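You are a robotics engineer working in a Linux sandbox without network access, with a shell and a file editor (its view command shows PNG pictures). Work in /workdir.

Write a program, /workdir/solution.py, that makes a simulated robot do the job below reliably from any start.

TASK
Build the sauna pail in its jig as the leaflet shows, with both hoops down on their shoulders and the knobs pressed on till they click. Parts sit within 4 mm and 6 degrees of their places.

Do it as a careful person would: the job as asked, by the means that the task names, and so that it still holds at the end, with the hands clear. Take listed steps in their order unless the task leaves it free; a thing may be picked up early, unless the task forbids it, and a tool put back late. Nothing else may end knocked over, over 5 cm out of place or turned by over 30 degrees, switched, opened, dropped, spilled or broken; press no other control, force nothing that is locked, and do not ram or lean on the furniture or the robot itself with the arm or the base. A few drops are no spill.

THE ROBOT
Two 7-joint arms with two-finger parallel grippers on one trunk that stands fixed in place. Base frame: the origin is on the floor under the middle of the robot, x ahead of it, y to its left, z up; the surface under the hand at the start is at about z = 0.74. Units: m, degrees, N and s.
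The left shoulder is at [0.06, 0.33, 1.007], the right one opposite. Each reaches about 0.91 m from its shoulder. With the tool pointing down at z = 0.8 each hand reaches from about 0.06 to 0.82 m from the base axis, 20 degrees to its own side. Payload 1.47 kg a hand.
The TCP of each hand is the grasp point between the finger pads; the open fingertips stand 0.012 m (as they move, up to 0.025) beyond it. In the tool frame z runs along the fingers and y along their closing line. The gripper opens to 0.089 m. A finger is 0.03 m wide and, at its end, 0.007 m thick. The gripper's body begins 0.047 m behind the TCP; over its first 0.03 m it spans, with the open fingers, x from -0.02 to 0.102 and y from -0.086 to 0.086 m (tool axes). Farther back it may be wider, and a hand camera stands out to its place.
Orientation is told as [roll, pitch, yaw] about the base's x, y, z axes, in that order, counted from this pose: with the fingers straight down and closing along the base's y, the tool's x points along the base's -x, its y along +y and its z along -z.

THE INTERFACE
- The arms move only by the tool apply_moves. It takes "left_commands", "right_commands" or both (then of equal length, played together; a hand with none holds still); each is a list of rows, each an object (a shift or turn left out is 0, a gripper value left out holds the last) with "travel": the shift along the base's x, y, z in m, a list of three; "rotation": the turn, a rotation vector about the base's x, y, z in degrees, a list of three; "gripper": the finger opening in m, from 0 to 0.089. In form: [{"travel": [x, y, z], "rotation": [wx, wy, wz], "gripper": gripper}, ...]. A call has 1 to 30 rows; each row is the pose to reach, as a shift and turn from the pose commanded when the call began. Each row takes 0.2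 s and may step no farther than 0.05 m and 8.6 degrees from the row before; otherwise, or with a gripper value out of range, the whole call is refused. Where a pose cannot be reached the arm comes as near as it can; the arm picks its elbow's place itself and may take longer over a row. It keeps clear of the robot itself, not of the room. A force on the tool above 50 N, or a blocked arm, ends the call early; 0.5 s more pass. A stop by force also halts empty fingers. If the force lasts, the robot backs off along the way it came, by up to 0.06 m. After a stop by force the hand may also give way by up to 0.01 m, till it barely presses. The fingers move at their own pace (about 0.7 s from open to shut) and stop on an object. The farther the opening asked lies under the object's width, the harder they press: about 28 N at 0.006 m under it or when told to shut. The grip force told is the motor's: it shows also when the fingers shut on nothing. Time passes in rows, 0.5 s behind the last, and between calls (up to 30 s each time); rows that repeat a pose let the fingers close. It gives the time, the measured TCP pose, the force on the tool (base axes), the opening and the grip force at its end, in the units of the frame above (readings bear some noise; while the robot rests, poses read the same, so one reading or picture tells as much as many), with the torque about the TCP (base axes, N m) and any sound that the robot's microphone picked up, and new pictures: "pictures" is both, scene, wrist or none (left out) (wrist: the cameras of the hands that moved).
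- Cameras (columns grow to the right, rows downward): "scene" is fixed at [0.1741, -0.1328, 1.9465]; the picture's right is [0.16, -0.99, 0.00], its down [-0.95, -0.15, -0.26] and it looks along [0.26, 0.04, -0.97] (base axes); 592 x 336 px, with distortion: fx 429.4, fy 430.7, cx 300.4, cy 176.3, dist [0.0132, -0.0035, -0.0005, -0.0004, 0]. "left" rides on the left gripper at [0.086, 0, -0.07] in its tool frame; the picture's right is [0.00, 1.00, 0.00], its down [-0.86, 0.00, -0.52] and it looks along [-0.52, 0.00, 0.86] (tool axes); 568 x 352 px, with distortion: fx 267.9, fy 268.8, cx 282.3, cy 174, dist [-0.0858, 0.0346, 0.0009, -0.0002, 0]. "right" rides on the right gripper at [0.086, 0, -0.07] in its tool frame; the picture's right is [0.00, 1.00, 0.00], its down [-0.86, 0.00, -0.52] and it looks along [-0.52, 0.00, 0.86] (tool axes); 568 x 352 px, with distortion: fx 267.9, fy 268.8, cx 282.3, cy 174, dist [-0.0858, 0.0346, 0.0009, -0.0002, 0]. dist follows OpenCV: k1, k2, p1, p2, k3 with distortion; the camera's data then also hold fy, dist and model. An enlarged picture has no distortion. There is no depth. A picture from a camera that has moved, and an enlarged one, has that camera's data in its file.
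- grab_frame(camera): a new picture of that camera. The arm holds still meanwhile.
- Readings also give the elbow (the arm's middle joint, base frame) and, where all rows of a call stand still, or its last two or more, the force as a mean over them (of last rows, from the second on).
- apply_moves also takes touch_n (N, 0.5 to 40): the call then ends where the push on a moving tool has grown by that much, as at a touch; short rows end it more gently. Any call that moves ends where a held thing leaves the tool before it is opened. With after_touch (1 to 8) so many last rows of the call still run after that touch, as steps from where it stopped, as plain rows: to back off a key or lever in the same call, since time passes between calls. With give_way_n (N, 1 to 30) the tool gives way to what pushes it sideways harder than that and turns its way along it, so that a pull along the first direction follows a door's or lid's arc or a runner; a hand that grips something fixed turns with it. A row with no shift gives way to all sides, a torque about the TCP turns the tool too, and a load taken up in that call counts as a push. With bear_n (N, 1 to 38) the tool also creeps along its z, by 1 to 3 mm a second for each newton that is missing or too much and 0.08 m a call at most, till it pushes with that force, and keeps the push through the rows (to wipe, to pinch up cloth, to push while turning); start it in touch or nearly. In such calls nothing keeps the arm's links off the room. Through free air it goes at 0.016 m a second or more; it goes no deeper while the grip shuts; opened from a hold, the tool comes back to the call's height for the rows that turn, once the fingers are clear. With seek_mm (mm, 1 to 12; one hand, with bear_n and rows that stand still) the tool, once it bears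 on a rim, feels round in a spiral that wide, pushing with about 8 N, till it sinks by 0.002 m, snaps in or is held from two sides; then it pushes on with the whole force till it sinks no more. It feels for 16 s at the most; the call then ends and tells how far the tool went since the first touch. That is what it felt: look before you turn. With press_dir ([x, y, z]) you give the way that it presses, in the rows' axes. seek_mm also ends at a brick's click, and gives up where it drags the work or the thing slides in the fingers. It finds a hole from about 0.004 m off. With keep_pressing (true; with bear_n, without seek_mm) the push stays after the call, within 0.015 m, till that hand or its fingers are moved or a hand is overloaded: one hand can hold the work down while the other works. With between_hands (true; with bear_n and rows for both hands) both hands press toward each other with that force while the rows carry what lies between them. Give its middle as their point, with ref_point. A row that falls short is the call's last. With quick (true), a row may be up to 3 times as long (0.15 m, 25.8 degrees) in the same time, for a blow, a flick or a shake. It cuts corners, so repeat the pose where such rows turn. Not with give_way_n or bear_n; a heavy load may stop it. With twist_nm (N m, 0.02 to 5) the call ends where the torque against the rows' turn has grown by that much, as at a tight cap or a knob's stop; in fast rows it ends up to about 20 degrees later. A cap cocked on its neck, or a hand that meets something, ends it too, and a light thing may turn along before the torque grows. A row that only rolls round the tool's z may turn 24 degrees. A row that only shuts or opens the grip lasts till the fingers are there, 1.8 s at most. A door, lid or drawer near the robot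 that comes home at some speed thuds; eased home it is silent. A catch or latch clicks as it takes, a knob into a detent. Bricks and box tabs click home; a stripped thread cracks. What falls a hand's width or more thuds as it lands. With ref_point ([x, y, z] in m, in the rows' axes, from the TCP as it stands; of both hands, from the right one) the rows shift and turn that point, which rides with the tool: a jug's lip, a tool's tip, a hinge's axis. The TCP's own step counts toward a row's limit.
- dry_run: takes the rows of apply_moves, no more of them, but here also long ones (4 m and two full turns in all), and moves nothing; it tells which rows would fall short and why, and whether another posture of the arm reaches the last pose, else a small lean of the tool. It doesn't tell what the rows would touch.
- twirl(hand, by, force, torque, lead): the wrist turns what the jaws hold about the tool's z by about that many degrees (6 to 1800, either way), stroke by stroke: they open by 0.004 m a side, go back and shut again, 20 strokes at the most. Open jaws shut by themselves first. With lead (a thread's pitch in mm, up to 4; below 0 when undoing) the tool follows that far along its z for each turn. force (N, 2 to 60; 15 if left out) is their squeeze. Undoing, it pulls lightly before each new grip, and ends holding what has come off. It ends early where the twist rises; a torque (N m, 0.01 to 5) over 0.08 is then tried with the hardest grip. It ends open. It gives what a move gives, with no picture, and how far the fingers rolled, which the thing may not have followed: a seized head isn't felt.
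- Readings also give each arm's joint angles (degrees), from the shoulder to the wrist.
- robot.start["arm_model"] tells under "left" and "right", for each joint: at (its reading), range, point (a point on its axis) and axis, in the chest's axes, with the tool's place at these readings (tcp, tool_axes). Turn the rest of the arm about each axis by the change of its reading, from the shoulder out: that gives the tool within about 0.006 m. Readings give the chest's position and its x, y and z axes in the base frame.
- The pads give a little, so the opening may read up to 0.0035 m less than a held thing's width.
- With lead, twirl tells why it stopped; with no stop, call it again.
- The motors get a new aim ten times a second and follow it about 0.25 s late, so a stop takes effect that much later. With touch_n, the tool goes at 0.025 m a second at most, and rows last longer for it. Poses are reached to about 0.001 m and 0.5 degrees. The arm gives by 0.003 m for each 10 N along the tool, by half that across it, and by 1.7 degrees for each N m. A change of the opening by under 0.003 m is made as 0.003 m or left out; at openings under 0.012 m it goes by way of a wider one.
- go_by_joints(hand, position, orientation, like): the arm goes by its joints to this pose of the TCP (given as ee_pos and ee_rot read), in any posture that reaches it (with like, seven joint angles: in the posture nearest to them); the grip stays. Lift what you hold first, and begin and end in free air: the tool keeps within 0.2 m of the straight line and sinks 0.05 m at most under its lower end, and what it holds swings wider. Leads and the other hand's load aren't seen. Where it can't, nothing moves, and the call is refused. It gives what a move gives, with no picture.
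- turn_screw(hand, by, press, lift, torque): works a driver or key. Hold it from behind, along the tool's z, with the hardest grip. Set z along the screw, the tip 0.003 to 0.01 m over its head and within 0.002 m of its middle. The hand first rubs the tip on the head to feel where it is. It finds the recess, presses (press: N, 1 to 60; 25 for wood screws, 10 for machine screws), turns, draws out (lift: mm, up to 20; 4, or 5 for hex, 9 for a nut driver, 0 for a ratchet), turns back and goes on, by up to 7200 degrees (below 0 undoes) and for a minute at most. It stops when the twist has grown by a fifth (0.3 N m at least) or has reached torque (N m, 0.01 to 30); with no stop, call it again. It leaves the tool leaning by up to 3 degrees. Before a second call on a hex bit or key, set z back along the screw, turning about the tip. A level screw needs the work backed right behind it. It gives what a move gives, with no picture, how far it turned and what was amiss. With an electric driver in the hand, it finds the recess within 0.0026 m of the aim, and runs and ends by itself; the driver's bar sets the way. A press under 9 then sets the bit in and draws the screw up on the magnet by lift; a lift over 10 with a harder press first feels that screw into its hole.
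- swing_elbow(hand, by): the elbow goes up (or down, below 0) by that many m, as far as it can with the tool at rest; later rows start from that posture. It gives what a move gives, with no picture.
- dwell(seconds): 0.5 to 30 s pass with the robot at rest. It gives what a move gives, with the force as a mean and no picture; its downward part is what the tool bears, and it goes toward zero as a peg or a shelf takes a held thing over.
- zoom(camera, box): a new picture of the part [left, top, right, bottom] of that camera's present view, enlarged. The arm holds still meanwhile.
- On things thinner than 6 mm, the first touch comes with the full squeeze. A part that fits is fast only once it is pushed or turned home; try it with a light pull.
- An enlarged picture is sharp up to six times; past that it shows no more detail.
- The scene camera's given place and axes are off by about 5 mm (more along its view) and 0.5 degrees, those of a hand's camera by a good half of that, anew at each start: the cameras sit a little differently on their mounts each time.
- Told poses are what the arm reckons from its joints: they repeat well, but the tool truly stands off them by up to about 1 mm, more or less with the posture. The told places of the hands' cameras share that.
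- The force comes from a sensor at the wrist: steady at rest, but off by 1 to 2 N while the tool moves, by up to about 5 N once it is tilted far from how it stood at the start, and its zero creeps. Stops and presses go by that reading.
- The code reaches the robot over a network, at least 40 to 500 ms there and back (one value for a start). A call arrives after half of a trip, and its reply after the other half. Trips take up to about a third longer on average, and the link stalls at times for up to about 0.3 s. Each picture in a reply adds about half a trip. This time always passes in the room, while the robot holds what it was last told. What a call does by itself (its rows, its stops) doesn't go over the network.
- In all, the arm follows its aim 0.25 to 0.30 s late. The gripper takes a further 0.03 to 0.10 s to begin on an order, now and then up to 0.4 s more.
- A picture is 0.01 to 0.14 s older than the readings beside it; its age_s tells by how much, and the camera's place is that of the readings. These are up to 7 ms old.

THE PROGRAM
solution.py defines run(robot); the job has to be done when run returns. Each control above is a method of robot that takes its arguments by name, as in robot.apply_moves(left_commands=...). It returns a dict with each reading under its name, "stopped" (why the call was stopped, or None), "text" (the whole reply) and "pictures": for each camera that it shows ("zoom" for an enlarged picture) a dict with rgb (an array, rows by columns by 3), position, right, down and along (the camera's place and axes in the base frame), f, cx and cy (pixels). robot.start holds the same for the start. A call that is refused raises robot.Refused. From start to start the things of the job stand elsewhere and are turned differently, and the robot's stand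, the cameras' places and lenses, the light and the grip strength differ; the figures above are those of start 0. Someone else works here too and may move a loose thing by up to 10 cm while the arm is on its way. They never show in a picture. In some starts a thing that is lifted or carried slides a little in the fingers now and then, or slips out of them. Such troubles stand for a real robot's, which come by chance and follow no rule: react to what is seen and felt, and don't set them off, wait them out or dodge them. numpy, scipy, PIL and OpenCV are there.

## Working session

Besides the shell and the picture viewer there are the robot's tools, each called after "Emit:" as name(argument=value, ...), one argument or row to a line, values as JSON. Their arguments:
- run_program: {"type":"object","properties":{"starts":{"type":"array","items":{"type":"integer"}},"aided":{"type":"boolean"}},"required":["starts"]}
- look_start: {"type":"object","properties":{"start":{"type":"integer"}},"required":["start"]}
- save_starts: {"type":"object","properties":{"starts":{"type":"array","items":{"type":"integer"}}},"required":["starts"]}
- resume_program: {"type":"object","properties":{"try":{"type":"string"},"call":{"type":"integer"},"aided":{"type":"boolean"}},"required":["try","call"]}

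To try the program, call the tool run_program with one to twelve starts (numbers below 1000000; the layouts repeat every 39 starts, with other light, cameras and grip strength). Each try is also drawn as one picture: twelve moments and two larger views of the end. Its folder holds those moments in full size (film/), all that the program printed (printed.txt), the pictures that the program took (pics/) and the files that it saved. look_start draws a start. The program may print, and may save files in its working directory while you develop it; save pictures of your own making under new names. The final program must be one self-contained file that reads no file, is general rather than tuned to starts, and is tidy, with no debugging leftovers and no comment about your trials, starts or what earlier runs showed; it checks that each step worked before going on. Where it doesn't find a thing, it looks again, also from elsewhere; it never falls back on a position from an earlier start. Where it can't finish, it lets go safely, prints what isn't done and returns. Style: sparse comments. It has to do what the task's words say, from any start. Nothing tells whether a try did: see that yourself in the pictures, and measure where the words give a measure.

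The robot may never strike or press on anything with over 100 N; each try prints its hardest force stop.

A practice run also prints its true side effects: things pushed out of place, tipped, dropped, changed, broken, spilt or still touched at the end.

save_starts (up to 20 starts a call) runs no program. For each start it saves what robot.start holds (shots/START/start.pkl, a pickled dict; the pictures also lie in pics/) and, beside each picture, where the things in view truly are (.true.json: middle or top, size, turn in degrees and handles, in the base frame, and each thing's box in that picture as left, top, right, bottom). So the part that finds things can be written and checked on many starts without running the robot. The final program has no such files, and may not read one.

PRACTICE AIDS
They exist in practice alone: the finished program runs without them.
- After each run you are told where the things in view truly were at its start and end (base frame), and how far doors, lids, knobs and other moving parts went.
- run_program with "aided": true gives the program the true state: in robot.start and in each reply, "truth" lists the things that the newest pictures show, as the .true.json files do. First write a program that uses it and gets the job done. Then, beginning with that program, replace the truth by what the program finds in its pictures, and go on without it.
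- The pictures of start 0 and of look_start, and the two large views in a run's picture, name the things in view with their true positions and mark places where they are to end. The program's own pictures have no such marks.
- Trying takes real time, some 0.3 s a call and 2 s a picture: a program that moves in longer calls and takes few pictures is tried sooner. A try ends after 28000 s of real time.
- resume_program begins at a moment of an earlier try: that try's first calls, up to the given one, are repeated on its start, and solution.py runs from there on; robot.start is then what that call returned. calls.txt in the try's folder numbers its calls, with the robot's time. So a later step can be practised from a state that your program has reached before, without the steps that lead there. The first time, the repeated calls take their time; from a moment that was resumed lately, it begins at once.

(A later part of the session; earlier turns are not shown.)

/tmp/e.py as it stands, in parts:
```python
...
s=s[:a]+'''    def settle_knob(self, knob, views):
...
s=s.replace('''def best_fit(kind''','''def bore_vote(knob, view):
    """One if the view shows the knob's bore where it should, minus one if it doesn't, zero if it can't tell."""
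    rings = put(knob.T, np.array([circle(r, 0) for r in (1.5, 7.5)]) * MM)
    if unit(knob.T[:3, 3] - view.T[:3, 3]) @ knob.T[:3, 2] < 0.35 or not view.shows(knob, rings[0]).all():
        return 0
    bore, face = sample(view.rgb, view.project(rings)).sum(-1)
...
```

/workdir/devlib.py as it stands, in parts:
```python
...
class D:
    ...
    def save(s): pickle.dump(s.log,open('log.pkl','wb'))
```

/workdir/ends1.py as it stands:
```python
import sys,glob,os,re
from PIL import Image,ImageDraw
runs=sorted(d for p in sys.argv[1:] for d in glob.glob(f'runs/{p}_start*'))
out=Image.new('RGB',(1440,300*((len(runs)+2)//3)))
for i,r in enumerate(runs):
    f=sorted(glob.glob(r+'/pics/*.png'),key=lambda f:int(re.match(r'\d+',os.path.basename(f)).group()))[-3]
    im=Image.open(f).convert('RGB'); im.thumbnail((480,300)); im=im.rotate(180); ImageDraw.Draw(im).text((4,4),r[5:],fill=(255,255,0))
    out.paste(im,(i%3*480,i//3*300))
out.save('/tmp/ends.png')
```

View /tmp/ends.png

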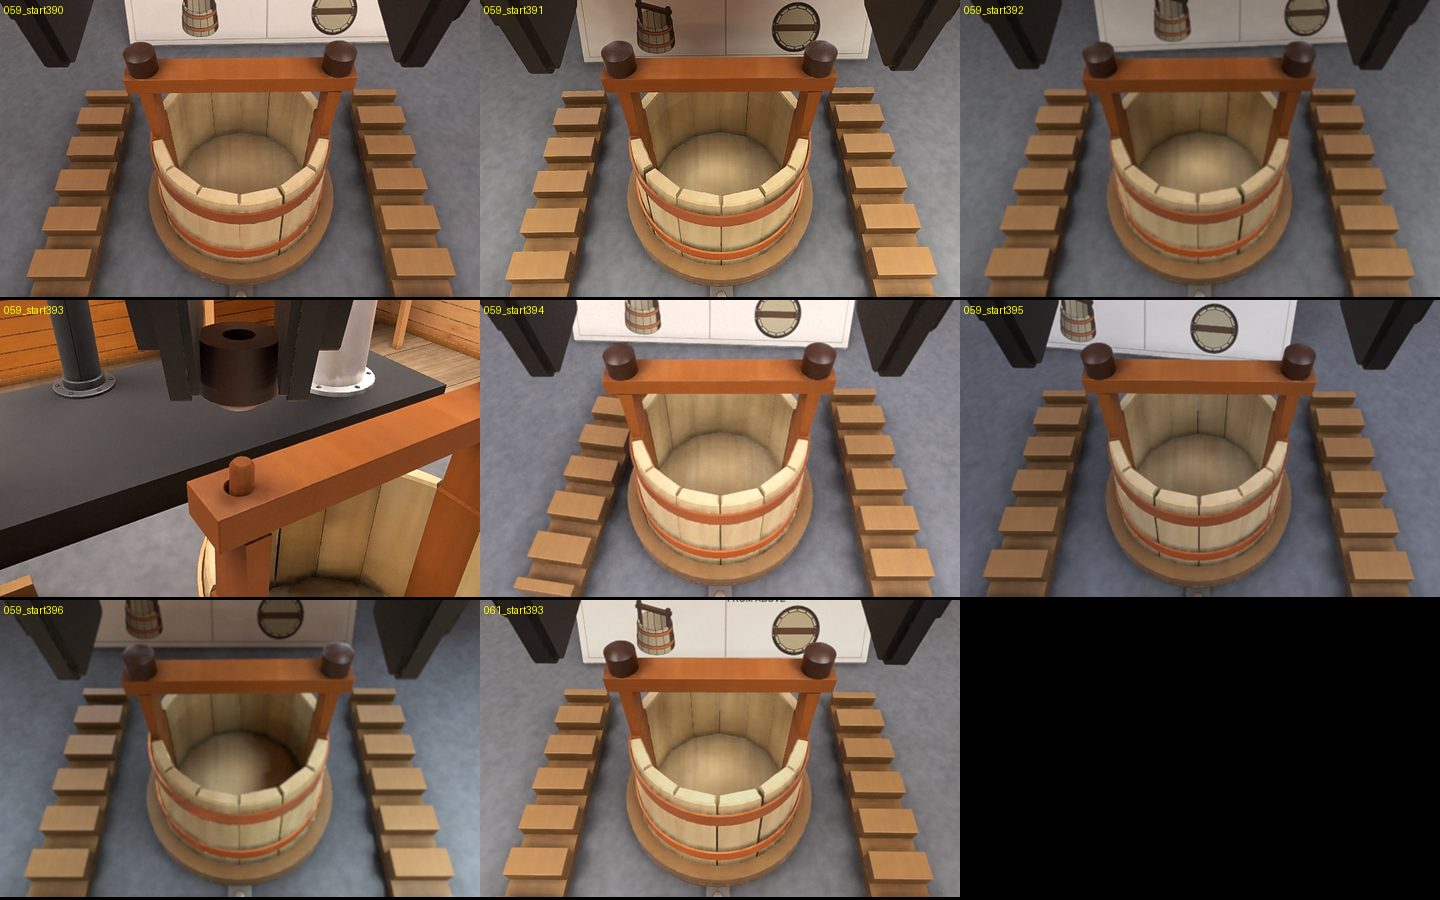

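Emit:
run_program(
  starts=[397,398,399,400,401,402,403],
)

```text
start 397: the program ran to its end; ended at 1289 s after 788 calls; force stops 0; side effects: none; picture: runs/062_start397/film.png
truly, at the start (base frame, m): tall brown stave middle [0.569, 0.004, 0.839], turned -78.0 degrees; short pale stave middle [0.473, -0.144, 0.802], turned 124.0 degrees; short pale stave middle [0.411, -0.142, 0.802], turned 66.0 degrees; short pale stave middle [0.578, -0.113, 0.802], turned -22.0 degrees; short pale stave middle [0.267, -0.025, 0.802], turned 87.0 degrees; short pale stave middle [0.577, -0.31, 0.802], turned 176.0 degrees; short pale stave middle [0.26, -0.476, 0.802], turned 64.0 degrees; tall brown stave middle [0.537, 0.072, 0.839], turned 16.0 degrees; short pale stave middle [0.629, -0.003, 0.802], turned 179.0 degrees; short pale stave middle [0.603, 0.134, 0.802], turned -95.0 degrees; short pale stave middle [0.271, 0.027, 0.802], turned 22.0 degrees; short pale stave middle [0.345, 0.084, 0.802], turned -89.0 degrees; short pale stave middle [0.262, 0.287, 0.802], turned -135.0 degrees; short pale stave middle [0.467, 0.113, 0.802], turned -106.0 degrees; wide copper hoop middle [0.539, 0.366, 0.748], turned -160.0 degrees; narrow copper hoop middle [0.465, -0.408, 0.748], turned -90.0 degrees
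truly, at the end (base frame, m): tall brown stave middle [0.43, -0.105, 0.85], turned -90.0 degrees; short pale stave middle [0.355, -0.045, 0.812], turned -167.0 degrees; short pale stave middle [0.357, -0.011, 0.812], turned 167.0 degrees; short pale stave middle [0.372, -0.077, 0.812], turned -141.0 degrees; short pale stave middle [0.489, 0.018, 0.812], turned 38.0 degrees; short pale stave middle [0.372, 0.019, 0.812], turned 141.0 degrees; short pale stave middle [0.463, 0.038, 0.813], turned 64.0 degrees; tall brown stave middle [0.431, 0.046, 0.849], turned 89.0 degrees; short pale stave middle [0.504, -0.013, 0.812], turned 13.0 degrees; short pale stave middle [0.397, -0.098, 0.812], turned -115.0 degrees; short pale stave middle [0.489, -0.077, 0.812], turned -39.0 degrees; short pale stave middle [0.398, 0.039, 0.812], turned 115.0 degrees; short pale stave middle [0.463, -0.098, 0.812], turned -64.0 degrees; short pale stave middle [0.504, -0.047, 0.812], turned -13.0 degrees; wide copper hoop middle [0.43, -0.03, 0.788], turned -102.0 degrees; narrow copper hoop middle [0.429, -0.029, 0.854], turned -113.0 degrees
The pail is built.

start 398: the program ran to its end; ended at 1526 s after 799 calls; force stops 0; side effects: none; picture: runs/062_start398/film.png
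truly, at the start (base frame, m): tall brown stave middle [0.547, 0.033, 0.839], turned -179.0 degrees; short pale stave middle [0.541, -0.251, 0.802], turned 104.0 degrees; short pale stave middle [0.301, -0.139, 0.802], turned 128.0 degrees; short pale stave middle [0.343, -0.361, 0.802], turned 177.0 degrees; short pale stave middle [0.351, -0.147, 0.802], turned 157.0 degrees; short pale stave middle [0.3, -0.36, 0.802], turned 91.0 degrees; short pale stave middle [0.244, -0.237, 0.802], turned -120.0 degrees; tall brown stave middle [0.587, 0.18, 0.839], turned 86.0 degrees; short pale stave middle [0.589, 0.014, 0.802], turned 25.0 degrees; short pale stave middle [0.256, -0.09, 0.802], turned -111.0 degrees; short pale stave middle [0.275, 0.205, 0.802], turned -158.0 degrees; short pale stave middle [0.554, -0.077, 0.802], turned -158.0 degrees; short pale stave middle [0.3, 0.07, 0.802], turned -132.0 degrees; short pale stave middle [0.281, 0.277, 0.802], turned 135.0 degrees; wide copper hoop middle [0.486, 0.316, 0.748], turned 166.0 degrees; narrow copper hoop middle [0.41, -0.526, 0.748], turned 64.0 degrees
truly, at the end (base frame, m): tall brown stave middle [0.431, -0.106, 0.849], turned -89.0 degrees; short pale stave middle [0.357, -0.012, 0.812], turned 167.0 degrees; short pale stave middle [0.49, -0.078, 0.812], turned -38.0 degrees; short pale stave middle [0.373, -0.078, 0.812], turned -141.0 degrees; short pale stave middle [0.373, 0.018, 0.812], turned 141.0 degrees; short pale stave middle [0.399, -0.1, 0.812], turned -115.0 degrees; short pale stave middle [0.399, 0.039, 0.812], turned 115.0 degrees; tall brown stave middle [0.432, 0.045, 0.849], turned 89.0 degrees; short pale stave middle [0.356, -0.046, 0.812], turned -167.0 degrees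; short pale stave middle [0.464, -0.098, 0.812], turned -64.0 degrees; short pale stave middle [0.504, -0.014, 0.812], turned 13.0 degrees; short pale stave middle [0.504, -0.048, 0.812], turned -12.0 degrees; short pale stave middle [0.49, 0.017, 0.812], turned 38.0 degrees; short pale stave middle [0.464, 0.038, 0.813], turned 64.0 degrees; wide copper hoop middle [0.43, -0.03, 0.788], turned -57.0 degrees; narrow copper hoop middle [0.431, -0.03, 0.854], turned 142.0 degrees
The pail is built.

start 399: the program ran to its end; ended at 1309 s after 802 calls; force stops 0; side effects: none; picture: runs/062_start399/film.png
truly, at the start (base frame, m): tall brown stave middle [0.446, -0.147, 0.839], turned 46.0 degrees; short pale stave middle [0.707, -0.31, 0.802], turned -79.0 degrees; short pale stave middle [0.454, -0.476, 0.802], turned 121.0 degrees; short pale stave middle [0.343, -0.371, 0.802], turned -125.0 degrees; short pale stave middle [0.364, -0.013, 0.802], turned 42.0 degrees; short pale stave middle [0.331, -0.424, 0.802], turned 162.0 degrees; short pale stave middle [0.649, -0.152, 0.802], turned 102.0 degrees; tall brown stave middle [0.374, 0.092, 0.839], turned -73.0 degrees; short pale stave middle [0.667, -0.091, 0.802], turned 88.0 degrees; short pale stave middle [0.398, 0.238, 0.802], turned -163.0 degrees; short pale stave middle [0.674, 0.114, 0.802], turned -75.0 degrees; short pale stave middle [0.702, 0.064, 0.802], turned 64.0 degrees; short pale stave middle [0.358, 0.368, 0.802], turned -128.0 degrees; short pale stave middle [0.358, -0.091, 0.802], turned 167.0 degrees; wide copper hoop middle [0.693, 0.363, 0.748], turned -94.0 degrees; narrow copper hoop middle [0.575, -0.388, 0.748], turned -91.0 degrees
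truly, at the end (base frame, m): tall brown stave middle [0.531, -0.105, 0.849], turned -90.0 degrees; short pale stave middle [0.498, -0.099, 0.812], turned -116.0 degrees; short pale stave middle [0.499, 0.038, 0.812], turned 115.0 degrees; short pale stave middle [0.563, -0.099, 0.812], turned -65.0 degrees; short pale stave middle [0.603, -0.014, 0.812], turned 13.0 degrees; short pale stave middle [0.563, 0.038, 0.813], turned 64.0 degrees; short pale stave middle [0.47, -0.077, 0.812], turned -142.0 degrees; tall brown stave middle [0.531, 0.046, 0.85], turned 90.0 degrees; short pale stave middle [0.472, 0.018, 0.812], turned 141.0 degrees; short pale stave middle [0.604, -0.047, 0.812], turned -13.0 degrees; short pale stave middle [0.457, -0.012, 0.812], turned 166.0 degrees; short pale stave middle [0.456, -0.045, 0.812], turned -168.0 degrees; short pale stave middle [0.589, 0.017, 0.812], turned 38.0 degrees; short pale stave middle [0.589, -0.077, 0.812], turned -38.0 degrees; wide copper hoop middle [0.53, -0.03, 0.788], turned -40.0 degrees; narrow copper hoop middle [0.53, -0.03, 0.854], turned -108.0 degrees
The pail is built.

start 400: the program ran to its end; ended at 2217 s after 1224 calls; force stops 0; side effects: none; picture: runs/062_start400/film.png
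truly, at the start (base frame, m): tall brown stave middle [0.462, -0.281, 0.772], turned 166.0 degrees; short pale stave middle [0.306, -0.394, 0.802], turned -73.0 degrees; short pale stave middle [0.412, -0.332, 0.802], turned 17.0 degrees; short pale stave middle [0.64, -0.181, 0.802], turned -111.0 degrees; short pale stave middle [0.332, -0.498, 0.802], turned 13.0 degrees; short pale stave middle [0.28, -0.02, 0.802], turned 50.0 degrees; short pale stave middle [0.419, -0.447, 0.802], turned 27.0 degrees; tall brown stave middle [0.346, 0.151, 0.839], turned 169.0 degrees; short pale stave middle [0.633, -0.082, 0.802], turned -26.0 degrees; short pale stave middle [0.296, 0.302, 0.802], turned 96.0 degrees; short pale stave middle [0.621, 0.018, 0.802], turned -46.0 degrees; short pale stave middle [0.29, -0.127, 0.802], turned -146.0 degrees; short pale stave middle [0.53, 0.05, 0.802], turned 94.0 degrees; short pale stave middle [0.576, 0.015, 0.802], turned -177.0 degrees; wide copper hoop middle [0.521, 0.321, 0.748], turned 70.0 degrees; narrow copper hoop middle [0.569, -0.452, 0.748], turned -6.0 degrees
truly, at the end (base frame, m): tall brown stave middle [0.48, -0.155, 0.849], turned -90.0 degrees; short pale stave middle [0.554, -0.062, 0.812], turned 12.0 degrees; short pale stave middle [0.448, -0.149, 0.812], turned -116.0 degrees; short pale stave middle [0.407, -0.098, 0.812], turned -167.0 degrees; short pale stave middle [0.539, -0.128, 0.812], turned -39.0 degrees; short pale stave middle [0.513, -0.012, 0.812], turned 65.0 degrees; short pale stave middle [0.448, -0.012, 0.812], turned 116.0 degrees; tall brown stave middle [0.48, -0.005, 0.849], turned 91.0 degrees; short pale stave middle [0.406, -0.065, 0.812], turned 168.0 degrees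; short pale stave middle [0.539, -0.033, 0.812], turned 39.0 degrees; short pale stave middle [0.422, -0.033, 0.812], turned 141.0 degrees; short pale stave middle [0.513, -0.149, 0.812], turned -64.0 degrees; short pale stave middle [0.554, -0.097, 0.812], turned -13.0 degrees; short pale stave middle [0.422, -0.128, 0.812], turned -141.0 degrees; wide copper hoop middle [0.481, -0.08, 0.788], turned -133.0 degrees; narrow copper hoop middle [0.481, -0.08, 0.854], turned -115.0 degrees
Looking again: the tall stave slipped out.
Looking again: a short stave is not where it seemed to be.
Looking again: stopped in row 4 (right hand): the held thing left the tool; the commanded pose is now the measured one.
Looking again: stopped in row 7 (left hand): the held thing left the tool; the commanded pose is now the measured one.
Looking again: stopped in row 16 (left hand): the held thing left the tool; the commanded pose is now the measured one.
The pail is built.

start 401: the program ran to its end; ended at 1665 s after 885 calls; force stops 0; side effects: none; picture: runs/062_start401/film.png
truly, at the start (base frame, m): tall brown stave middle [0.449, -0.269, 0.839], turned -137.0 degrees; short pale stave middle [0.711, -0.113, 0.802], turned 116.0 degrees; short pale stave middle [0.353, -0.36, 0.802], turned 134.0 degrees; short pale stave middle [0.641, -0.104, 0.802], turned -17.0 degrees; short pale stave middle [0.414, 0.054, 0.802], turned -128.0 degrees; short pale stave middle [0.36, -0.046, 0.802], turned -134.0 degrees; short pale stave middle [0.565, -0.163, 0.802], turned 70.0 degrees; tall brown stave middle [0.35, 0.071, 0.839], turned -129.0 degrees; short pale stave middle [0.57, 0.14, 0.777], turned -92.0 degrees; short pale stave middle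 [0.458, 0.187, 0.802], turned -79.0 degrees; short pale stave middle [0.656, 0.073, 0.802], turned -96.0 degrees; short pale stave middle [0.708, 0.031, 0.802], turned -64.0 degrees; short pale stave middle [0.565, 0.315, 0.802], turned -159.0 degrees; short pale stave middle [0.42, -0.146, 0.802], turned 83.0 degrees; wide copper hoop middle [0.72, 0.316, 0.748], turned -14.0 degrees; narrow copper hoop middle [0.679, -0.388, 0.748], turned -74.0 degrees
truly, at the end (base frame, m): tall brown stave middle [0.53, -0.106, 0.849], turned -90.0 degrees; short pale stave middle [0.472, 0.018, 0.812], turned 141.0 degrees; short pale stave middle [0.563, 0.039, 0.813], turned 64.0 degrees; short pale stave middle [0.498, 0.039, 0.812], turned 115.0 degrees; short pale stave middle [0.589, 0.018, 0.812], turned 39.0 degrees; short pale stave middle [0.562, -0.098, 0.812], turned -64.0 degrees; short pale stave middle [0.603, -0.046, 0.812], turned -12.0 degrees; tall brown stave middle [0.53, 0.046, 0.85], turned 90.0 degrees; short pale stave middle [0.456, -0.045, 0.812], turned -167.0 degrees; short pale stave middle [0.498, -0.098, 0.812], turned -115.0 degrees; short pale stave middle [0.604, -0.012, 0.812], turned 13.0 degrees; short pale stave middle [0.471, -0.077, 0.812], turned -141.0 degrees; short pale stave middle [0.457, -0.011, 0.812], turned 168.0 degrees; short pale stave middle [0.588, -0.077, 0.812], turned -38.0 degrees; wide copper hoop middle [0.529, -0.03, 0.788], turned -81.0 degrees; narrow copper hoop middle [0.53, -0.03, 0.854], turned 26.0 degrees
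Looking again: stopped in row 7 (left hand): the held thing left the tool; the commanded pose is now the measured one.
The pail is built.

start 402: the program ran to its end; ended at 1581 s after 839 calls; force stops 0; side effects: none; picture: runs/062_start402/film.png
truly, at the start (base frame, m): tall brown stave middle [0.359, -0.366, 0.839], turned 16.0 degrees; short pale stave middle [0.34, -0.557, 0.802], turned -161.0 degrees; short pale stave middle [0.543, -0.066, 0.802], turned 155.0 degrees; short pale stave middle [0.327, -0.243, 0.802], turned 73.0 degrees; short pale stave middle [0.253, -0.168, 0.802], turned -49.0 degrees; short pale stave middle [0.613, -0.353, 0.802], turned 30.0 degrees; short pale stave middle [0.484, -0.355, 0.802], turned -81.0 degrees; tall brown stave middle [0.283, 0.177, 0.839], turned -165.0 degrees; short pale stave middle [0.617, -0.127, 0.802], turned 110.0 degrees; short pale stave middle [0.581, -0.167, 0.802], turned 84.0 degrees; short pale stave middle [0.25, -0.095, 0.802], turned -28.0 degrees; short pale stave middle [0.589, -0.01, 0.802], turned -70.0 degrees; short pale stave middle [0.298, -0.053, 0.749], turned -87.0 degrees; short pale stave middle [0.529, -0.006, 0.765], turned -93.0 degrees; wide copper hoop middle [0.543, 0.257, 0.748], turned -95.0 degrees; narrow copper hoop middle [0.544, -0.548, 0.748], turned 94.0 degrees
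truly, at the end (base frame, m): tall brown stave middle [0.43, -0.205, 0.849], turned -90.0 degrees; short pale stave middle [0.504, -0.112, 0.812], turned 13.0 degrees; short pale stave middle [0.489, -0.178, 0.812], turned -39.0 degrees; short pale stave middle [0.463, -0.062, 0.812], turned 65.0 degrees; short pale stave middle [0.489, -0.082, 0.812], turned 39.0 degrees; short pale stave middle [0.398, -0.199, 0.812], turned -116.0 degrees; short pale stave middle [0.504, -0.146, 0.812], turned -13.0 degrees; tall brown stave middle [0.43, -0.055, 0.849], turned 90.0 degrees; short pale stave middle [0.372, -0.083, 0.812], turned 142.0 degrees; short pale stave middle [0.398, -0.062, 0.812], turned 115.0 degrees; short pale stave middle [0.463, -0.199, 0.812], turned -65.0 degrees; short pale stave middle [0.372, -0.178, 0.812], turned -141.0 degrees; short pale stave middle [0.357, -0.147, 0.812], turned -167.0 degrees; short pale stave middle [0.357, -0.114, 0.812], turned 167.0 degrees; wide copper hoop middle [0.431, -0.13, 0.788], turned -62.0 degrees; narrow copper hoop middle [0.431, -0.13, 0.854], turned 46.0 degrees
The pail is built.

start 403: the program ran to its end; ended at 2002 s after 1118 calls; force stops 0; side effects: none; picture: runs/062_start403/film.png
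truly, at the start (base frame, m): tall brown stave middle [0.518, -0.492, 0.839], turned -168.0 degrees; short pale stave middle [0.449, -0.335, 0.802], turned -57.0 degrees; short pale stave middle [0.69, 0.001, 0.802], turned -12.0 degrees; short pale stave middle [0.381, -0.421, 0.802], turned 54.0 degrees; short pale stave middle [0.449, -0.42, 0.802], turned 144.0 degrees; short pale stave middle [0.572, -0.164, 0.779], turned -93.0 degrees; short pale stave middle [0.472, -0.535, 0.802], turned 162.0 degrees; tall brown stave middle [0.747, -0.035, 0.839], turned 40.0 degrees; short pale stave middle [0.435, -0.05, 0.802], turned 160.0 degrees; short pale stave middle [0.5, 0.253, 0.802], turned -8.0 degrees; short pale stave middle [0.428, 0.027, 0.802], turned -141.0 degrees; short pale stave middle [0.75, 0.047, 0.802], turned 4.0 degrees; short pale stave middle [0.421, -0.177, 0.802], turned -109.0 degrees; short pale stave middle [0.496, 0.019, 0.802], turned 98.0 degrees; wide copper hoop middle [0.74, 0.298, 0.748], turned 100.0 degrees; narrow copper hoop middle [0.731, -0.453, 0.748], turned 176.0 degrees
truly, at the end (base frame, m): tall brown stave middle [0.58, -0.005, 0.85], turned 90.0 degrees; short pale stave middle [0.653, -0.098, 0.812], turned -13.0 degrees; short pale stave middle [0.545, -0.147, 0.812], turned -116.0 degrees; short pale stave middle [0.614, -0.013, 0.813], turned 64.0 degrees; short pale stave middle [0.654, -0.064, 0.812], turned 13.0 degrees; short pale stave middle [0.52, -0.126, 0.812], turned -142.0 degrees; short pale stave middle [0.506, -0.096, 0.812], turned -168.0 degrees; tall brown stave middle [0.579, -0.155, 0.85], turned -90.0 degrees; short pale stave middle [0.638, -0.128, 0.812], turned -39.0 degrees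; short pale stave middle [0.521, -0.033, 0.812], turned 141.0 degrees; short pale stave middle [0.64, -0.034, 0.812], turned 38.0 degrees; short pale stave middle [0.506, -0.063, 0.812], turned 166.0 degrees; short pale stave middle [0.612, -0.149, 0.812], turned -64.0 degrees; short pale stave middle [0.547, -0.012, 0.812], turned 115.0 degrees; wide copper hoop middle [0.58, -0.08, 0.788], turned 94.0 degrees; narrow copper hoop middle [0.58, -0.08, 0.854], turned 55.0 degrees
Looking again: a stave would not go in.
Looking again: stopped (right hand): the held thing left the tool; the commanded pose is now the measured one.
Looking again: a knob is gone.
The pail is built.
```

```bash
cd /workdir && cat runs/059_start394/printed.txt; ls runs/059_start394/pics | wc -l; ls runs/059_start394/film
```

```text
The pail is built.
280
00_0s.png
01_39s.png
02_94s.png
03_133s.png
04_216s.png
05_303s.png
06_467s.png
07_644s.png
08_796s.png
09_935s.png
10_1149s.png
11_1341s.png
```

```bash
cd /workdir && python ends1.py 062; python - <<'EOF'
from PIL import Image
import glob,json,os,re
fs=sorted(glob.glob('/workdir/runs/059_start394/film/*.png'))
ims=[Image.open(f).convert('RGB') for f in fs];print(ims[0].size)
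ps=sorted(glob.glob('/workdir/runs/059_start394/pics/*.png'),key=lambda f:int(re.match(r'\d+',os.path.basename(f)).group()))
print([os.path.basename(p) for p in ps[:8]])
out=Image.new('RGB',(1136,352))
for i,p in enumerate([p for p in ps if not os.path.basename(p).startswith('000')][:2]): out.paste(Image.open(p).convert('RGB').rotate(180),(568*i,0))
out.save('/tmp/s.png')
EOF
```

```text
(640, 400)
['000_scene.png', '000_left.png', '000_right.png', '008_left.png', '012_left.png', '016_left.png', '017_zoom.png', '021_left.png']
```

View /tmp/ends.png

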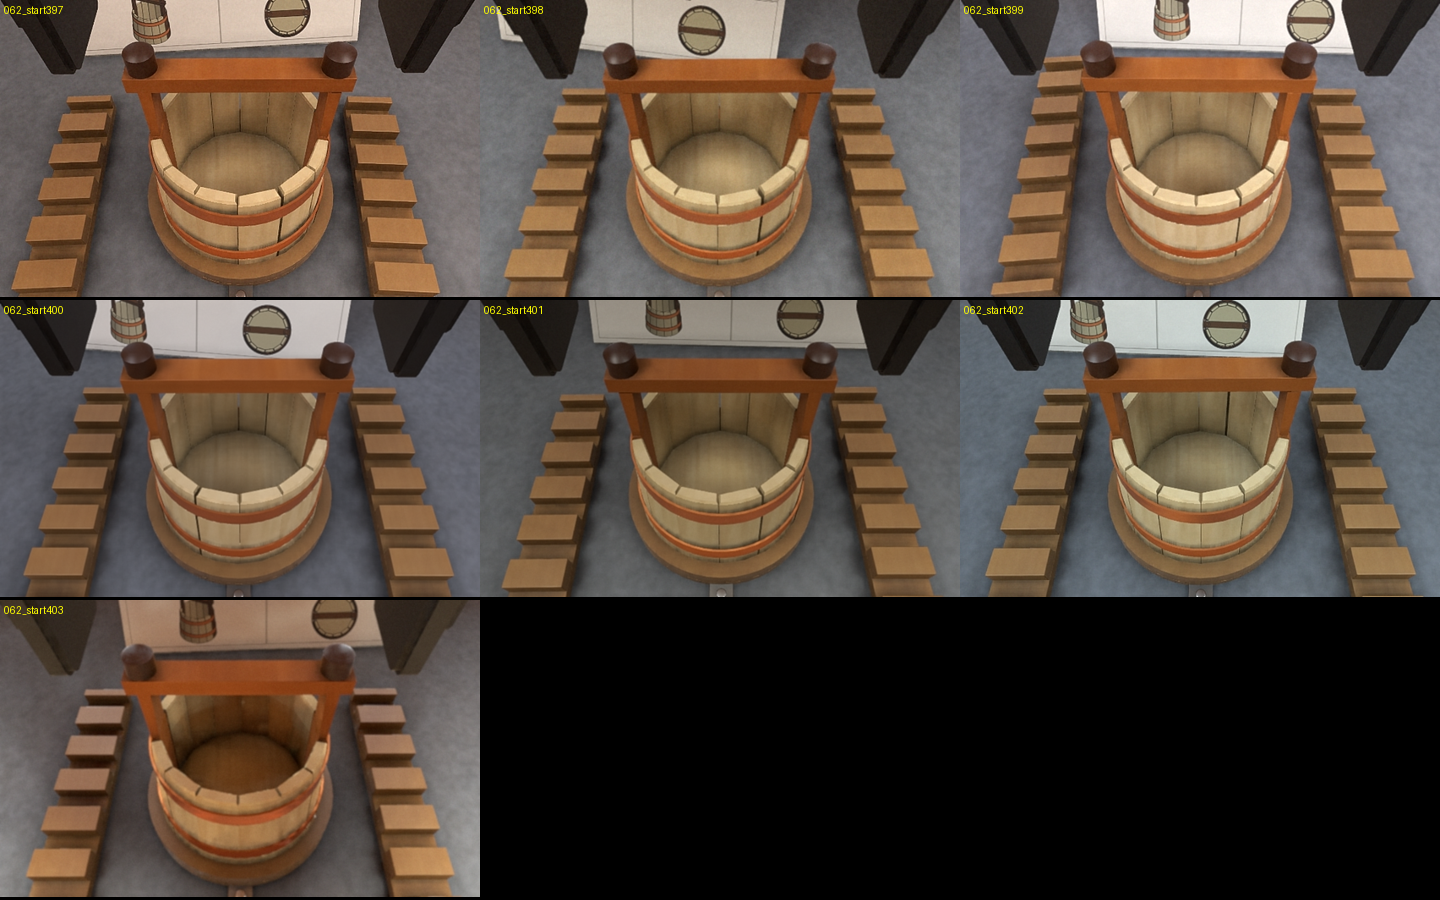

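View /tmp/s.png

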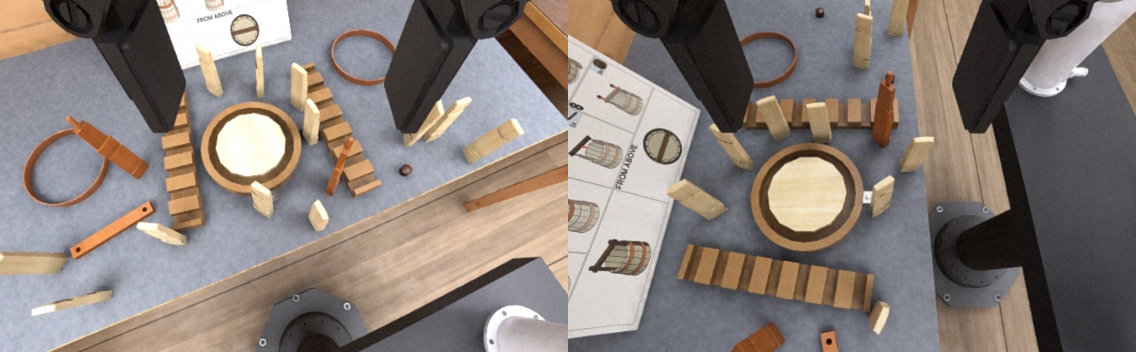

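Emit:
run_program(
  starts=[404,405,406,407,408,409,410],
)

```text
start 404: the program ran to its end; ended at 1431 s after 857 calls; force stops 0; side effects: none; picture: runs/063_start404/film.png
truly, at the start (base frame, m): tall brown stave middle [0.605, -0.276, 0.839], turned -110.0 degrees; short pale stave middle [0.588, -0.167, 0.802], turned -120.0 degrees; short pale stave middle [0.58, 0.072, 0.802], turned -167.0 degrees; short pale stave middle [0.511, -0.267, 0.802], turned 81.0 degrees; short pale stave middle [0.234, -0.107, 0.802], turned 119.0 degrees; short pale stave middle [0.296, -0.139, 0.802], turned 165.0 degrees; short pale stave middle [0.287, -0.497, 0.802], turned -106.0 degrees; tall brown stave middle [0.612, 0.185, 0.839], turned 23.0 degrees; short pale stave middle [0.48, -0.144, 0.802], turned -86.0 degrees; short pale stave middle [0.494, 0.198, 0.802], turned -52.0 degrees; short pale stave middle [0.278, -0.022, 0.802], turned 56.0 degrees; short pale stave middle [0.258, 0.217, 0.802], turned -158.0 degrees; short pale stave middle [0.261, 0.303, 0.802], turned -106.0 degrees; short pale stave middle [0.31, 0.093, 0.802], turned -37.0 degrees; wide copper hoop middle [0.437, 0.339, 0.748], turned 88.0 degrees; narrow copper hoop middle [0.479, -0.447, 0.748], turned 56.0 degrees
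truly, at the end (base frame, m): tall brown stave middle [0.431, -0.105, 0.85], turned -90.0 degrees; short pale stave middle [0.372, -0.078, 0.812], turned -141.0 degrees; short pale stave middle [0.372, 0.018, 0.812], turned 140.0 degrees; short pale stave middle [0.399, -0.099, 0.813], turned -115.0 degrees; short pale stave middle [0.463, 0.038, 0.812], turned 64.0 degrees; short pale stave middle [0.49, -0.077, 0.812], turned -39.0 degrees; short pale stave middle [0.504, -0.013, 0.812], turned 13.0 degrees; tall brown stave middle [0.431, 0.046, 0.849], turned 90.0 degrees; short pale stave middle [0.357, -0.046, 0.812], turned -167.0 degrees; short pale stave middle [0.357, -0.012, 0.812], turned 167.0 degrees; short pale stave middle [0.489, 0.018, 0.812], turned 38.0 degrees; short pale stave middle [0.464, -0.098, 0.812], turned -63.0 degrees; short pale stave middle [0.398, 0.039, 0.812], turned 115.0 degrees; short pale stave middle [0.504, -0.046, 0.812], turned -13.0 degrees; wide copper hoop middle [0.43, -0.03, 0.789], turned 157.0 degrees; narrow copper hoop middle [0.43, -0.03, 0.854], turned 30.0 degrees
Looking again: the fingers missed a part.
The pail is built.

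start 405: the program ran to its end; ended at 1249 s after 760 calls; force stops 0; side effects: none; picture: runs/063_start405/film.png
truly, at the start (base frame, m): tall brown stave middle [0.623, -0.364, 0.839], turned -12.0 degrees; short pale stave middle [0.541, -0.313, 0.802], turned 105.0 degrees; short pale stave middle [0.339, -0.298, 0.802], turned -61.0 degrees; short pale stave middle [0.24, -0.278, 0.802], turned -133.0 degrees; short pale stave middle [0.46, -0.309, 0.802], turned 88.0 degrees; short pale stave middle [0.23, -0.174, 0.802], turned 13.0 degrees; short pale stave middle [0.306, -0.421, 0.802], turned 138.0 degrees; tall brown stave middle [0.355, 0.187, 0.839], turned -13.0 degrees; short pale stave middle [0.564, -0.042, 0.802], turned -113.0 degrees; short pale stave middle [0.383, -0.063, 0.802], turned -102.0 degrees; short pale stave middle [0.32, 0.099, 0.802], turned -15.0 degrees; short pale stave middle [0.585, -0.259, 0.802], turned -57.0 degrees; short pale stave middle [0.276, -0.143, 0.802], turned 152.0 degrees; short pale stave middle [0.574, -0.106, 0.802], turned -176.0 degrees; wide copper hoop middle [0.509, 0.175, 0.748], turned -49.0 degrees; narrow copper hoop middle [0.661, -0.503, 0.748], turned 98.0 degrees
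truly, at the end (base frame, m): tall brown stave middle [0.431, -0.256, 0.849], turned -90.0 degrees; short pale stave middle [0.504, -0.197, 0.812], turned -13.0 degrees; short pale stave middle [0.356, -0.196, 0.812], turned -167.0 degrees; short pale stave middle [0.399, -0.111, 0.812], turned 115.0 degrees; short pale stave middle [0.397, -0.248, 0.812], turned -116.0 degrees; short pale stave middle [0.464, -0.248, 0.812], turned -64.0 degrees; short pale stave middle [0.49, -0.228, 0.812], turned -38.0 degrees; tall brown stave middle [0.431, -0.104, 0.85], turned 89.0 degrees; short pale stave middle [0.372, -0.132, 0.812], turned 141.0 degrees; short pale stave middle [0.371, -0.227, 0.812], turned -142.0 degrees; short pale stave middle [0.49, -0.134, 0.812], turned 38.0 degrees; short pale stave middle [0.357, -0.162, 0.812], turned 166.0 degrees; short pale stave middle [0.464, -0.112, 0.812], turned 64.0 degrees; short pale stave middle [0.504, -0.164, 0.812], turned 13.0 degrees; wide copper hoop middle [0.43, -0.18, 0.788], turned 99.0 degrees; narrow copper hoop middle [0.431, -0.18, 0.854], turned 153.0 degrees
The pail is built.

start 406: the program ran to its end; ended at 2639 s after 1310 calls; force stops 0; side effects: none; picture: runs/063_start406/film.png
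truly, at the start (base frame, m): tall brown stave middle [0.765, -0.093, 0.745], turned 74.0 degrees; short pale stave middle [0.571, -0.107, 0.802], turned -111.0 degrees; short pale stave middle [0.483, -0.073, 0.802], turned 84.0 degrees; short pale stave middle [0.646, -0.093, 0.802], turned 80.0 degrees; short pale stave middle [0.388, -0.317, 0.802], turned 108.0 degrees; short pale stave middle [0.386, -0.162, 0.802], turned -103.0 degrees; short pale stave middle [0.366, 0.112, 0.749], turned -75.0 degrees; tall brown stave middle [0.429, 0.244, 0.839], turned 81.0 degrees; short pale stave middle [0.416, 0.409, 0.802], turned 157.0 degrees; short pale stave middle [0.386, 0.027, 0.749], turned -5.0 degrees; short pale stave middle [0.733, -0.106, 0.749], turned 114.0 degrees; short pale stave middle [0.747, 0.089, 0.802], turned 41.0 degrees; short pale stave middle [0.532, 0.496, 0.749], turned -127.0 degrees; short pale stave middle [0.497, 0.133, 0.802], turned -11.0 degrees; wide copper hoop middle [0.617, 0.366, 0.748], turned 91.0 degrees; narrow copper hoop middle [0.708, -0.307, 0.748], turned 80.0 degrees
truly, at the end (base frame, m): tall brown stave middle [0.581, -0.056, 0.849], turned -89.0 degrees; short pale stave middle [0.549, -0.049, 0.812], turned -115.0 degrees; short pale stave middle [0.639, -0.027, 0.812], turned -39.0 degrees; short pale stave middle [0.654, 0.037, 0.812], turned 13.0 degrees; short pale stave middle [0.614, -0.048, 0.812], turned -64.0 degrees; short pale stave middle [0.613, 0.088, 0.812], turned 64.0 degrees; short pale stave middle [0.522, -0.028, 0.812], turned -141.0 degrees; tall brown stave middle [0.58, 0.095, 0.849], turned 89.0 degrees; short pale stave middle [0.639, 0.068, 0.812], turned 39.0 degrees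; short pale stave middle [0.521, 0.066, 0.812], turned 142.0 degrees; short pale stave middle [0.506, 0.036, 0.812], turned 167.0 degrees; short pale stave middle [0.654, 0.003, 0.812], turned -13.0 degrees; short pale stave middle [0.507, 0.002, 0.812], turned -167.0 degrees; short pale stave middle [0.548, 0.088, 0.812], turned 115.0 degrees; wide copper hoop middle [0.579, 0.02, 0.788], turned 57.0 degrees; narrow copper hoop middle [0.579, 0.019, 0.854], turned 113.0 degrees
Looking again: no way was found to bring a tall stave to the jig.
Looking again: a short stave is gone.
Looking again: a short stave is not where it seemed to be.
Looking again: something has turned up.
The pail is built.

start 407: the program ran to its end; ended at 1532 s after 838 calls; force stops 0; side effects: none; picture: runs/063_start407/film.png
truly, at the start (base frame, m): tall brown stave middle [0.599, -0.272, 0.839], turned 18.0 degrees; short pale stave middle [0.76, 0.116, 0.802], turned 31.0 degrees; short pale stave middle [0.474, 0.016, 0.802], turned 4.0 degrees; short pale stave middle [0.631, 0.078, 0.802], turned 21.0 degrees; short pale stave middle [0.479, -0.088, 0.802], turned -159.0 degrees; short pale stave middle [0.649, -0.133, 0.802], turned 151.0 degrees; short pale stave middle [0.699, -0.053, 0.802], turned -98.0 degrees; tall brown stave middle [0.748, 0.202, 0.839], turned -18.0 degrees; short pale stave middle [0.503, 0.348, 0.802], turned -25.0 degrees; short pale stave middle [0.429, 0.29, 0.802], turned -101.0 degrees; short pale stave middle [0.397, 0.083, 0.802], turned 177.0 degrees; short pale stave middle [0.411, 0.023, 0.802], turned -142.0 degrees; short pale stave middle [0.682, 0.064, 0.802], turned -25.0 degrees; short pale stave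 middle [0.52, 0.243, 0.746], turned 126.0 degrees; wide copper hoop middle [0.635, 0.326, 0.748], turned -90.0 degrees; narrow copper hoop middle [0.617, -0.481, 0.748], turned -172.0 degrees
truly, at the end (base frame, m): tall brown stave middle [0.58, 0.045, 0.85], turned 90.0 degrees; short pale stave middle [0.548, 0.037, 0.812], turned 116.0 degrees; short pale stave middle [0.64, -0.077, 0.812], turned -38.0 degrees; short pale stave middle [0.522, -0.079, 0.812], turned -141.0 degrees; short pale stave middle [0.654, -0.013, 0.812], turned 13.0 degrees; short pale stave middle [0.507, -0.013, 0.812], turned 167.0 degrees; short pale stave middle [0.654, -0.047, 0.812], turned -13.0 degrees; tall brown stave middle [0.581, -0.106, 0.849], turned -89.0 degrees; short pale stave middle [0.548, -0.1, 0.813], turned -115.0 degrees; short pale stave middle [0.64, 0.017, 0.812], turned 39.0 degrees; short pale stave middle [0.614, 0.037, 0.813], turned 65.0 degrees; short pale stave middle [0.613, -0.098, 0.812], turned -64.0 degrees; short pale stave middle [0.521, 0.017, 0.812], turned 142.0 degrees; short pale stave middle [0.506, -0.047, 0.812], turned -167.0 degrees; wide copper hoop middle [0.58, -0.03, 0.788], turned 107.0 degrees; narrow copper hoop middle [0.58, -0.031, 0.854], turned -143.0 degrees
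The pail is built.

start 408: the program ran to its end; ended at 2049 s after 1102 calls; force stops 0; side effects: none; picture: runs/063_start408/film.png
truly, at the start (base frame, m): tall brown stave middle [0.627, -0.046, 0.756], turned 177.0 degrees; short pale stave middle [0.618, -0.238, 0.802], turned 57.0 degrees; short pale stave middle [0.545, 0.075, 0.802], turned 107.0 degrees; short pale stave middle [0.672, -0.009, 0.802], turned -4.0 degrees; short pale stave middle [0.347, -0.403, 0.802], turned 46.0 degrees; short pale stave middle [0.44, -0.476, 0.802], turned 109.0 degrees; short pale stave middle [0.33, -0.052, 0.802], turned -142.0 degrees; tall brown stave middle [0.602, -0.103, 0.839], turned 161.0 degrees; short pale stave middle [0.62, 0.119, 0.749], turned 95.0 degrees; short pale stave middle [0.294, 0.082, 0.802], turned -158.0 degrees; short pale stave middle [0.681, -0.123, 0.749], turned 105.0 degrees; short pale stave middle [0.44, 0.257, 0.802], turned -165.0 degrees; short pale stave middle [0.306, 0.309, 0.802], turned 70.0 degrees; short pale stave middle [0.365, 0.067, 0.802], turned 18.0 degrees; wide copper hoop middle [0.664, 0.357, 0.748], turned 69.0 degrees; narrow copper hoop middle [0.604, -0.393, 0.748], turned -85.0 degrees
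truly, at the end (base frame, m): tall brown stave middle [0.481, -0.105, 0.849], turned -88.0 degrees; short pale stave middle [0.449, -0.099, 0.813], turned -114.0 degrees; short pale stave middle [0.406, -0.012, 0.812], turned 167.0 degrees; short pale stave middle [0.447, 0.039, 0.812], turned 115.0 degrees; short pale stave middle [0.539, -0.076, 0.812], turned -38.0 degrees; short pale stave middle [0.421, 0.018, 0.812], turned 142.0 degrees; short pale stave middle [0.538, 0.018, 0.812], turned 39.0 degrees; tall brown stave middle [0.48, 0.045, 0.849], turned 90.0 degrees; short pale stave middle [0.407, -0.048, 0.812], turned -167.0 degrees; short pale stave middle [0.514, -0.098, 0.812], turned -63.0 degrees; short pale stave middle [0.422, -0.079, 0.813], turned -141.0 degrees; short pale stave middle [0.553, -0.046, 0.812], turned -12.0 degrees; short pale stave middle [0.513, 0.039, 0.812], turned 65.0 degrees; short pale stave middle [0.553, -0.013, 0.812], turned 14.0 degrees; wide copper hoop middle [0.479, -0.03, 0.789], turned -127.0 degrees; narrow copper hoop middle [0.48, -0.03, 0.854], turned -5.0 degrees
Looking again: stopped in row 1 (left hand): the held thing left the tool; the commanded pose is now the measured one.
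Looking again: a narrow hoop is gone.
Looking again: something has turned up.
The pail is built.

start 409: the program ran to its end; ended at 1635 s after 912 calls; force stops 0; side effects: none; picture: runs/063_start409/film.png
truly, at the start (base frame, m): tall brown stave middle [0.323, -0.322, 0.839], turned 151.0 degrees; short pale stave middle [0.622, -0.295, 0.802], turned -163.0 degrees; short pale stave middle [0.354, -0.436, 0.802], turned -165.0 degrees; short pale stave middle [0.226, -0.126, 0.802], turned 169.0 degrees; short pale stave middle [0.547, -0.122, 0.802], turned 27.0 degrees; short pale stave middle [0.276, -0.176, 0.802], turned -14.0 degrees; short pale stave middle [0.372, -0.196, 0.802], turned 159.0 degrees; tall brown stave middle [0.257, 0.02, 0.839], turned 109.0 degrees; short pale stave middle [0.448, 0.048, 0.802], turned 84.0 degrees; short pale stave middle [0.399, 0.151, 0.802], turned -23.0 degrees; short pale stave middle [0.232, 0.261, 0.802], turned 44.0 degrees; short pale stave middle [0.55, 0.139, 0.802], turned -74.0 degrees; short pale stave middle [0.275, -0.057, 0.802], turned -36.0 degrees; short pale stave middle [0.292, 0.16, 0.802], turned 175.0 degrees; wide copper hoop middle [0.592, 0.304, 0.748], turned -101.0 degrees; narrow copper hoop middle [0.613, -0.462, 0.748], turned 107.0 degrees
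truly, at the end (base frame, m): tall brown stave middle [0.43, -0.156, 0.849], turned -90.0 degrees; short pale stave middle [0.372, -0.129, 0.812], turned -141.0 degrees; short pale stave middle [0.372, -0.033, 0.812], turned 141.0 degrees; short pale stave middle [0.463, -0.012, 0.812], turned 64.0 degrees; short pale stave middle [0.504, -0.098, 0.812], turned -13.0 degrees; short pale stave middle [0.489, -0.128, 0.812], turned -39.0 degrees; short pale stave middle [0.397, -0.012, 0.813], turned 115.0 degrees; tall brown stave middle [0.43, -0.004, 0.85], turned 89.0 degrees; short pale stave middle [0.356, -0.098, 0.812], turned -167.0 degrees; short pale stave middle [0.398, -0.149, 0.812], turned -115.0 degrees; short pale stave middle [0.503, -0.063, 0.812], turned 13.0 degrees; short pale stave middle [0.357, -0.063, 0.812], turned 167.0 degrees; short pale stave middle [0.463, -0.149, 0.812], turned -64.0 degrees; short pale stave middle [0.489, -0.033, 0.812], turned 38.0 degrees; wide copper hoop middle [0.43, -0.08, 0.788], turned -60.0 degrees; narrow copper hoop middle [0.43, -0.08, 0.854], turned -168.0 degrees
Looking again: a short stave is gone.
The pail is built.

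start 410: the program ran to its end; ended at 1301 s after 780 calls; force stops 0; side effects: none; picture: runs/063_start410/film.png
truly, at the start (base frame, m): tall brown stave middle [0.459, -0.196, 0.839], turned -11.0 degrees; short pale stave middle [0.521, -0.25, 0.802], turned 81.0 degrees; short pale stave middle [0.556, -0.166, 0.802], turned -139.0 degrees; short pale stave middle [0.621, -0.204, 0.802], turned -151.0 degrees; short pale stave middle [0.608, -0.278, 0.802], turned -164.0 degrees; short pale stave middle [0.359, -0.374, 0.802], turned 150.0 degrees; short pale stave middle [0.264, -0.16, 0.802], turned -166.0 degrees; tall brown stave middle [0.359, 0.023, 0.839], turned -155.0 degrees; short pale stave middle [0.228, 0.029, 0.802], turned -65.0 degrees; short pale stave middle [0.358, -0.188, 0.802], turned 157.0 degrees; short pale stave middle [0.602, 0.154, 0.802], turned -32.0 degrees; short pale stave middle [0.542, 0.159, 0.802], turned -156.0 degrees; short pale stave middle [0.307, 0.0, 0.802], turned -114.0 degrees; wide copper hoop middle [0.56, 0.316, 0.748], turned -174.0 degrees; narrow copper hoop middle [0.505, -0.448, 0.748], turned -173.0 degrees; pail handle bar middle [0.356, 0.163, 0.747], turned 7.0 degrees
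truly, at the end (base frame, m): tall brown stave middle [0.43, -0.005, 0.85], turned 90.0 degrees; short pale stave middle [0.37, -0.033, 0.812], turned 142.0 degrees; short pale stave middle [0.397, -0.148, 0.812], turned -116.0 degrees; short pale stave middle [0.396, -0.013, 0.812], turned 115.0 degrees; short pale stave middle [0.503, -0.097, 0.812], turned -13.0 degrees; short pale stave middle [0.356, -0.063, 0.812], turned 167.0 degrees; short pale stave middle [0.489, -0.033, 0.812], turned 38.0 degrees; tall brown stave middle [0.43, -0.155, 0.849], turned -90.0 degrees; short pale stave middle [0.463, -0.149, 0.812], turned -64.0 degrees; short pale stave middle [0.463, -0.012, 0.813], turned 64.0 degrees; short pale stave middle [0.37, -0.127, 0.812], turned -142.0 degrees; short pale stave middle [0.356, -0.097, 0.812], turned -167.0 degrees; short pale stave middle [0.503, -0.063, 0.812], turned 13.0 degrees; short pale stave middle [0.489, -0.128, 0.812], turned -38.0 degrees; wide copper hoop middle [0.429, -0.081, 0.788], turned 1.0 degrees; narrow copper hoop middle [0.43, -0.08, 0.854], turned -66.0 degrees
The pail is built.
```

```bash
cd /workdir && python ends1.py 063
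```

```text
(no output)
```

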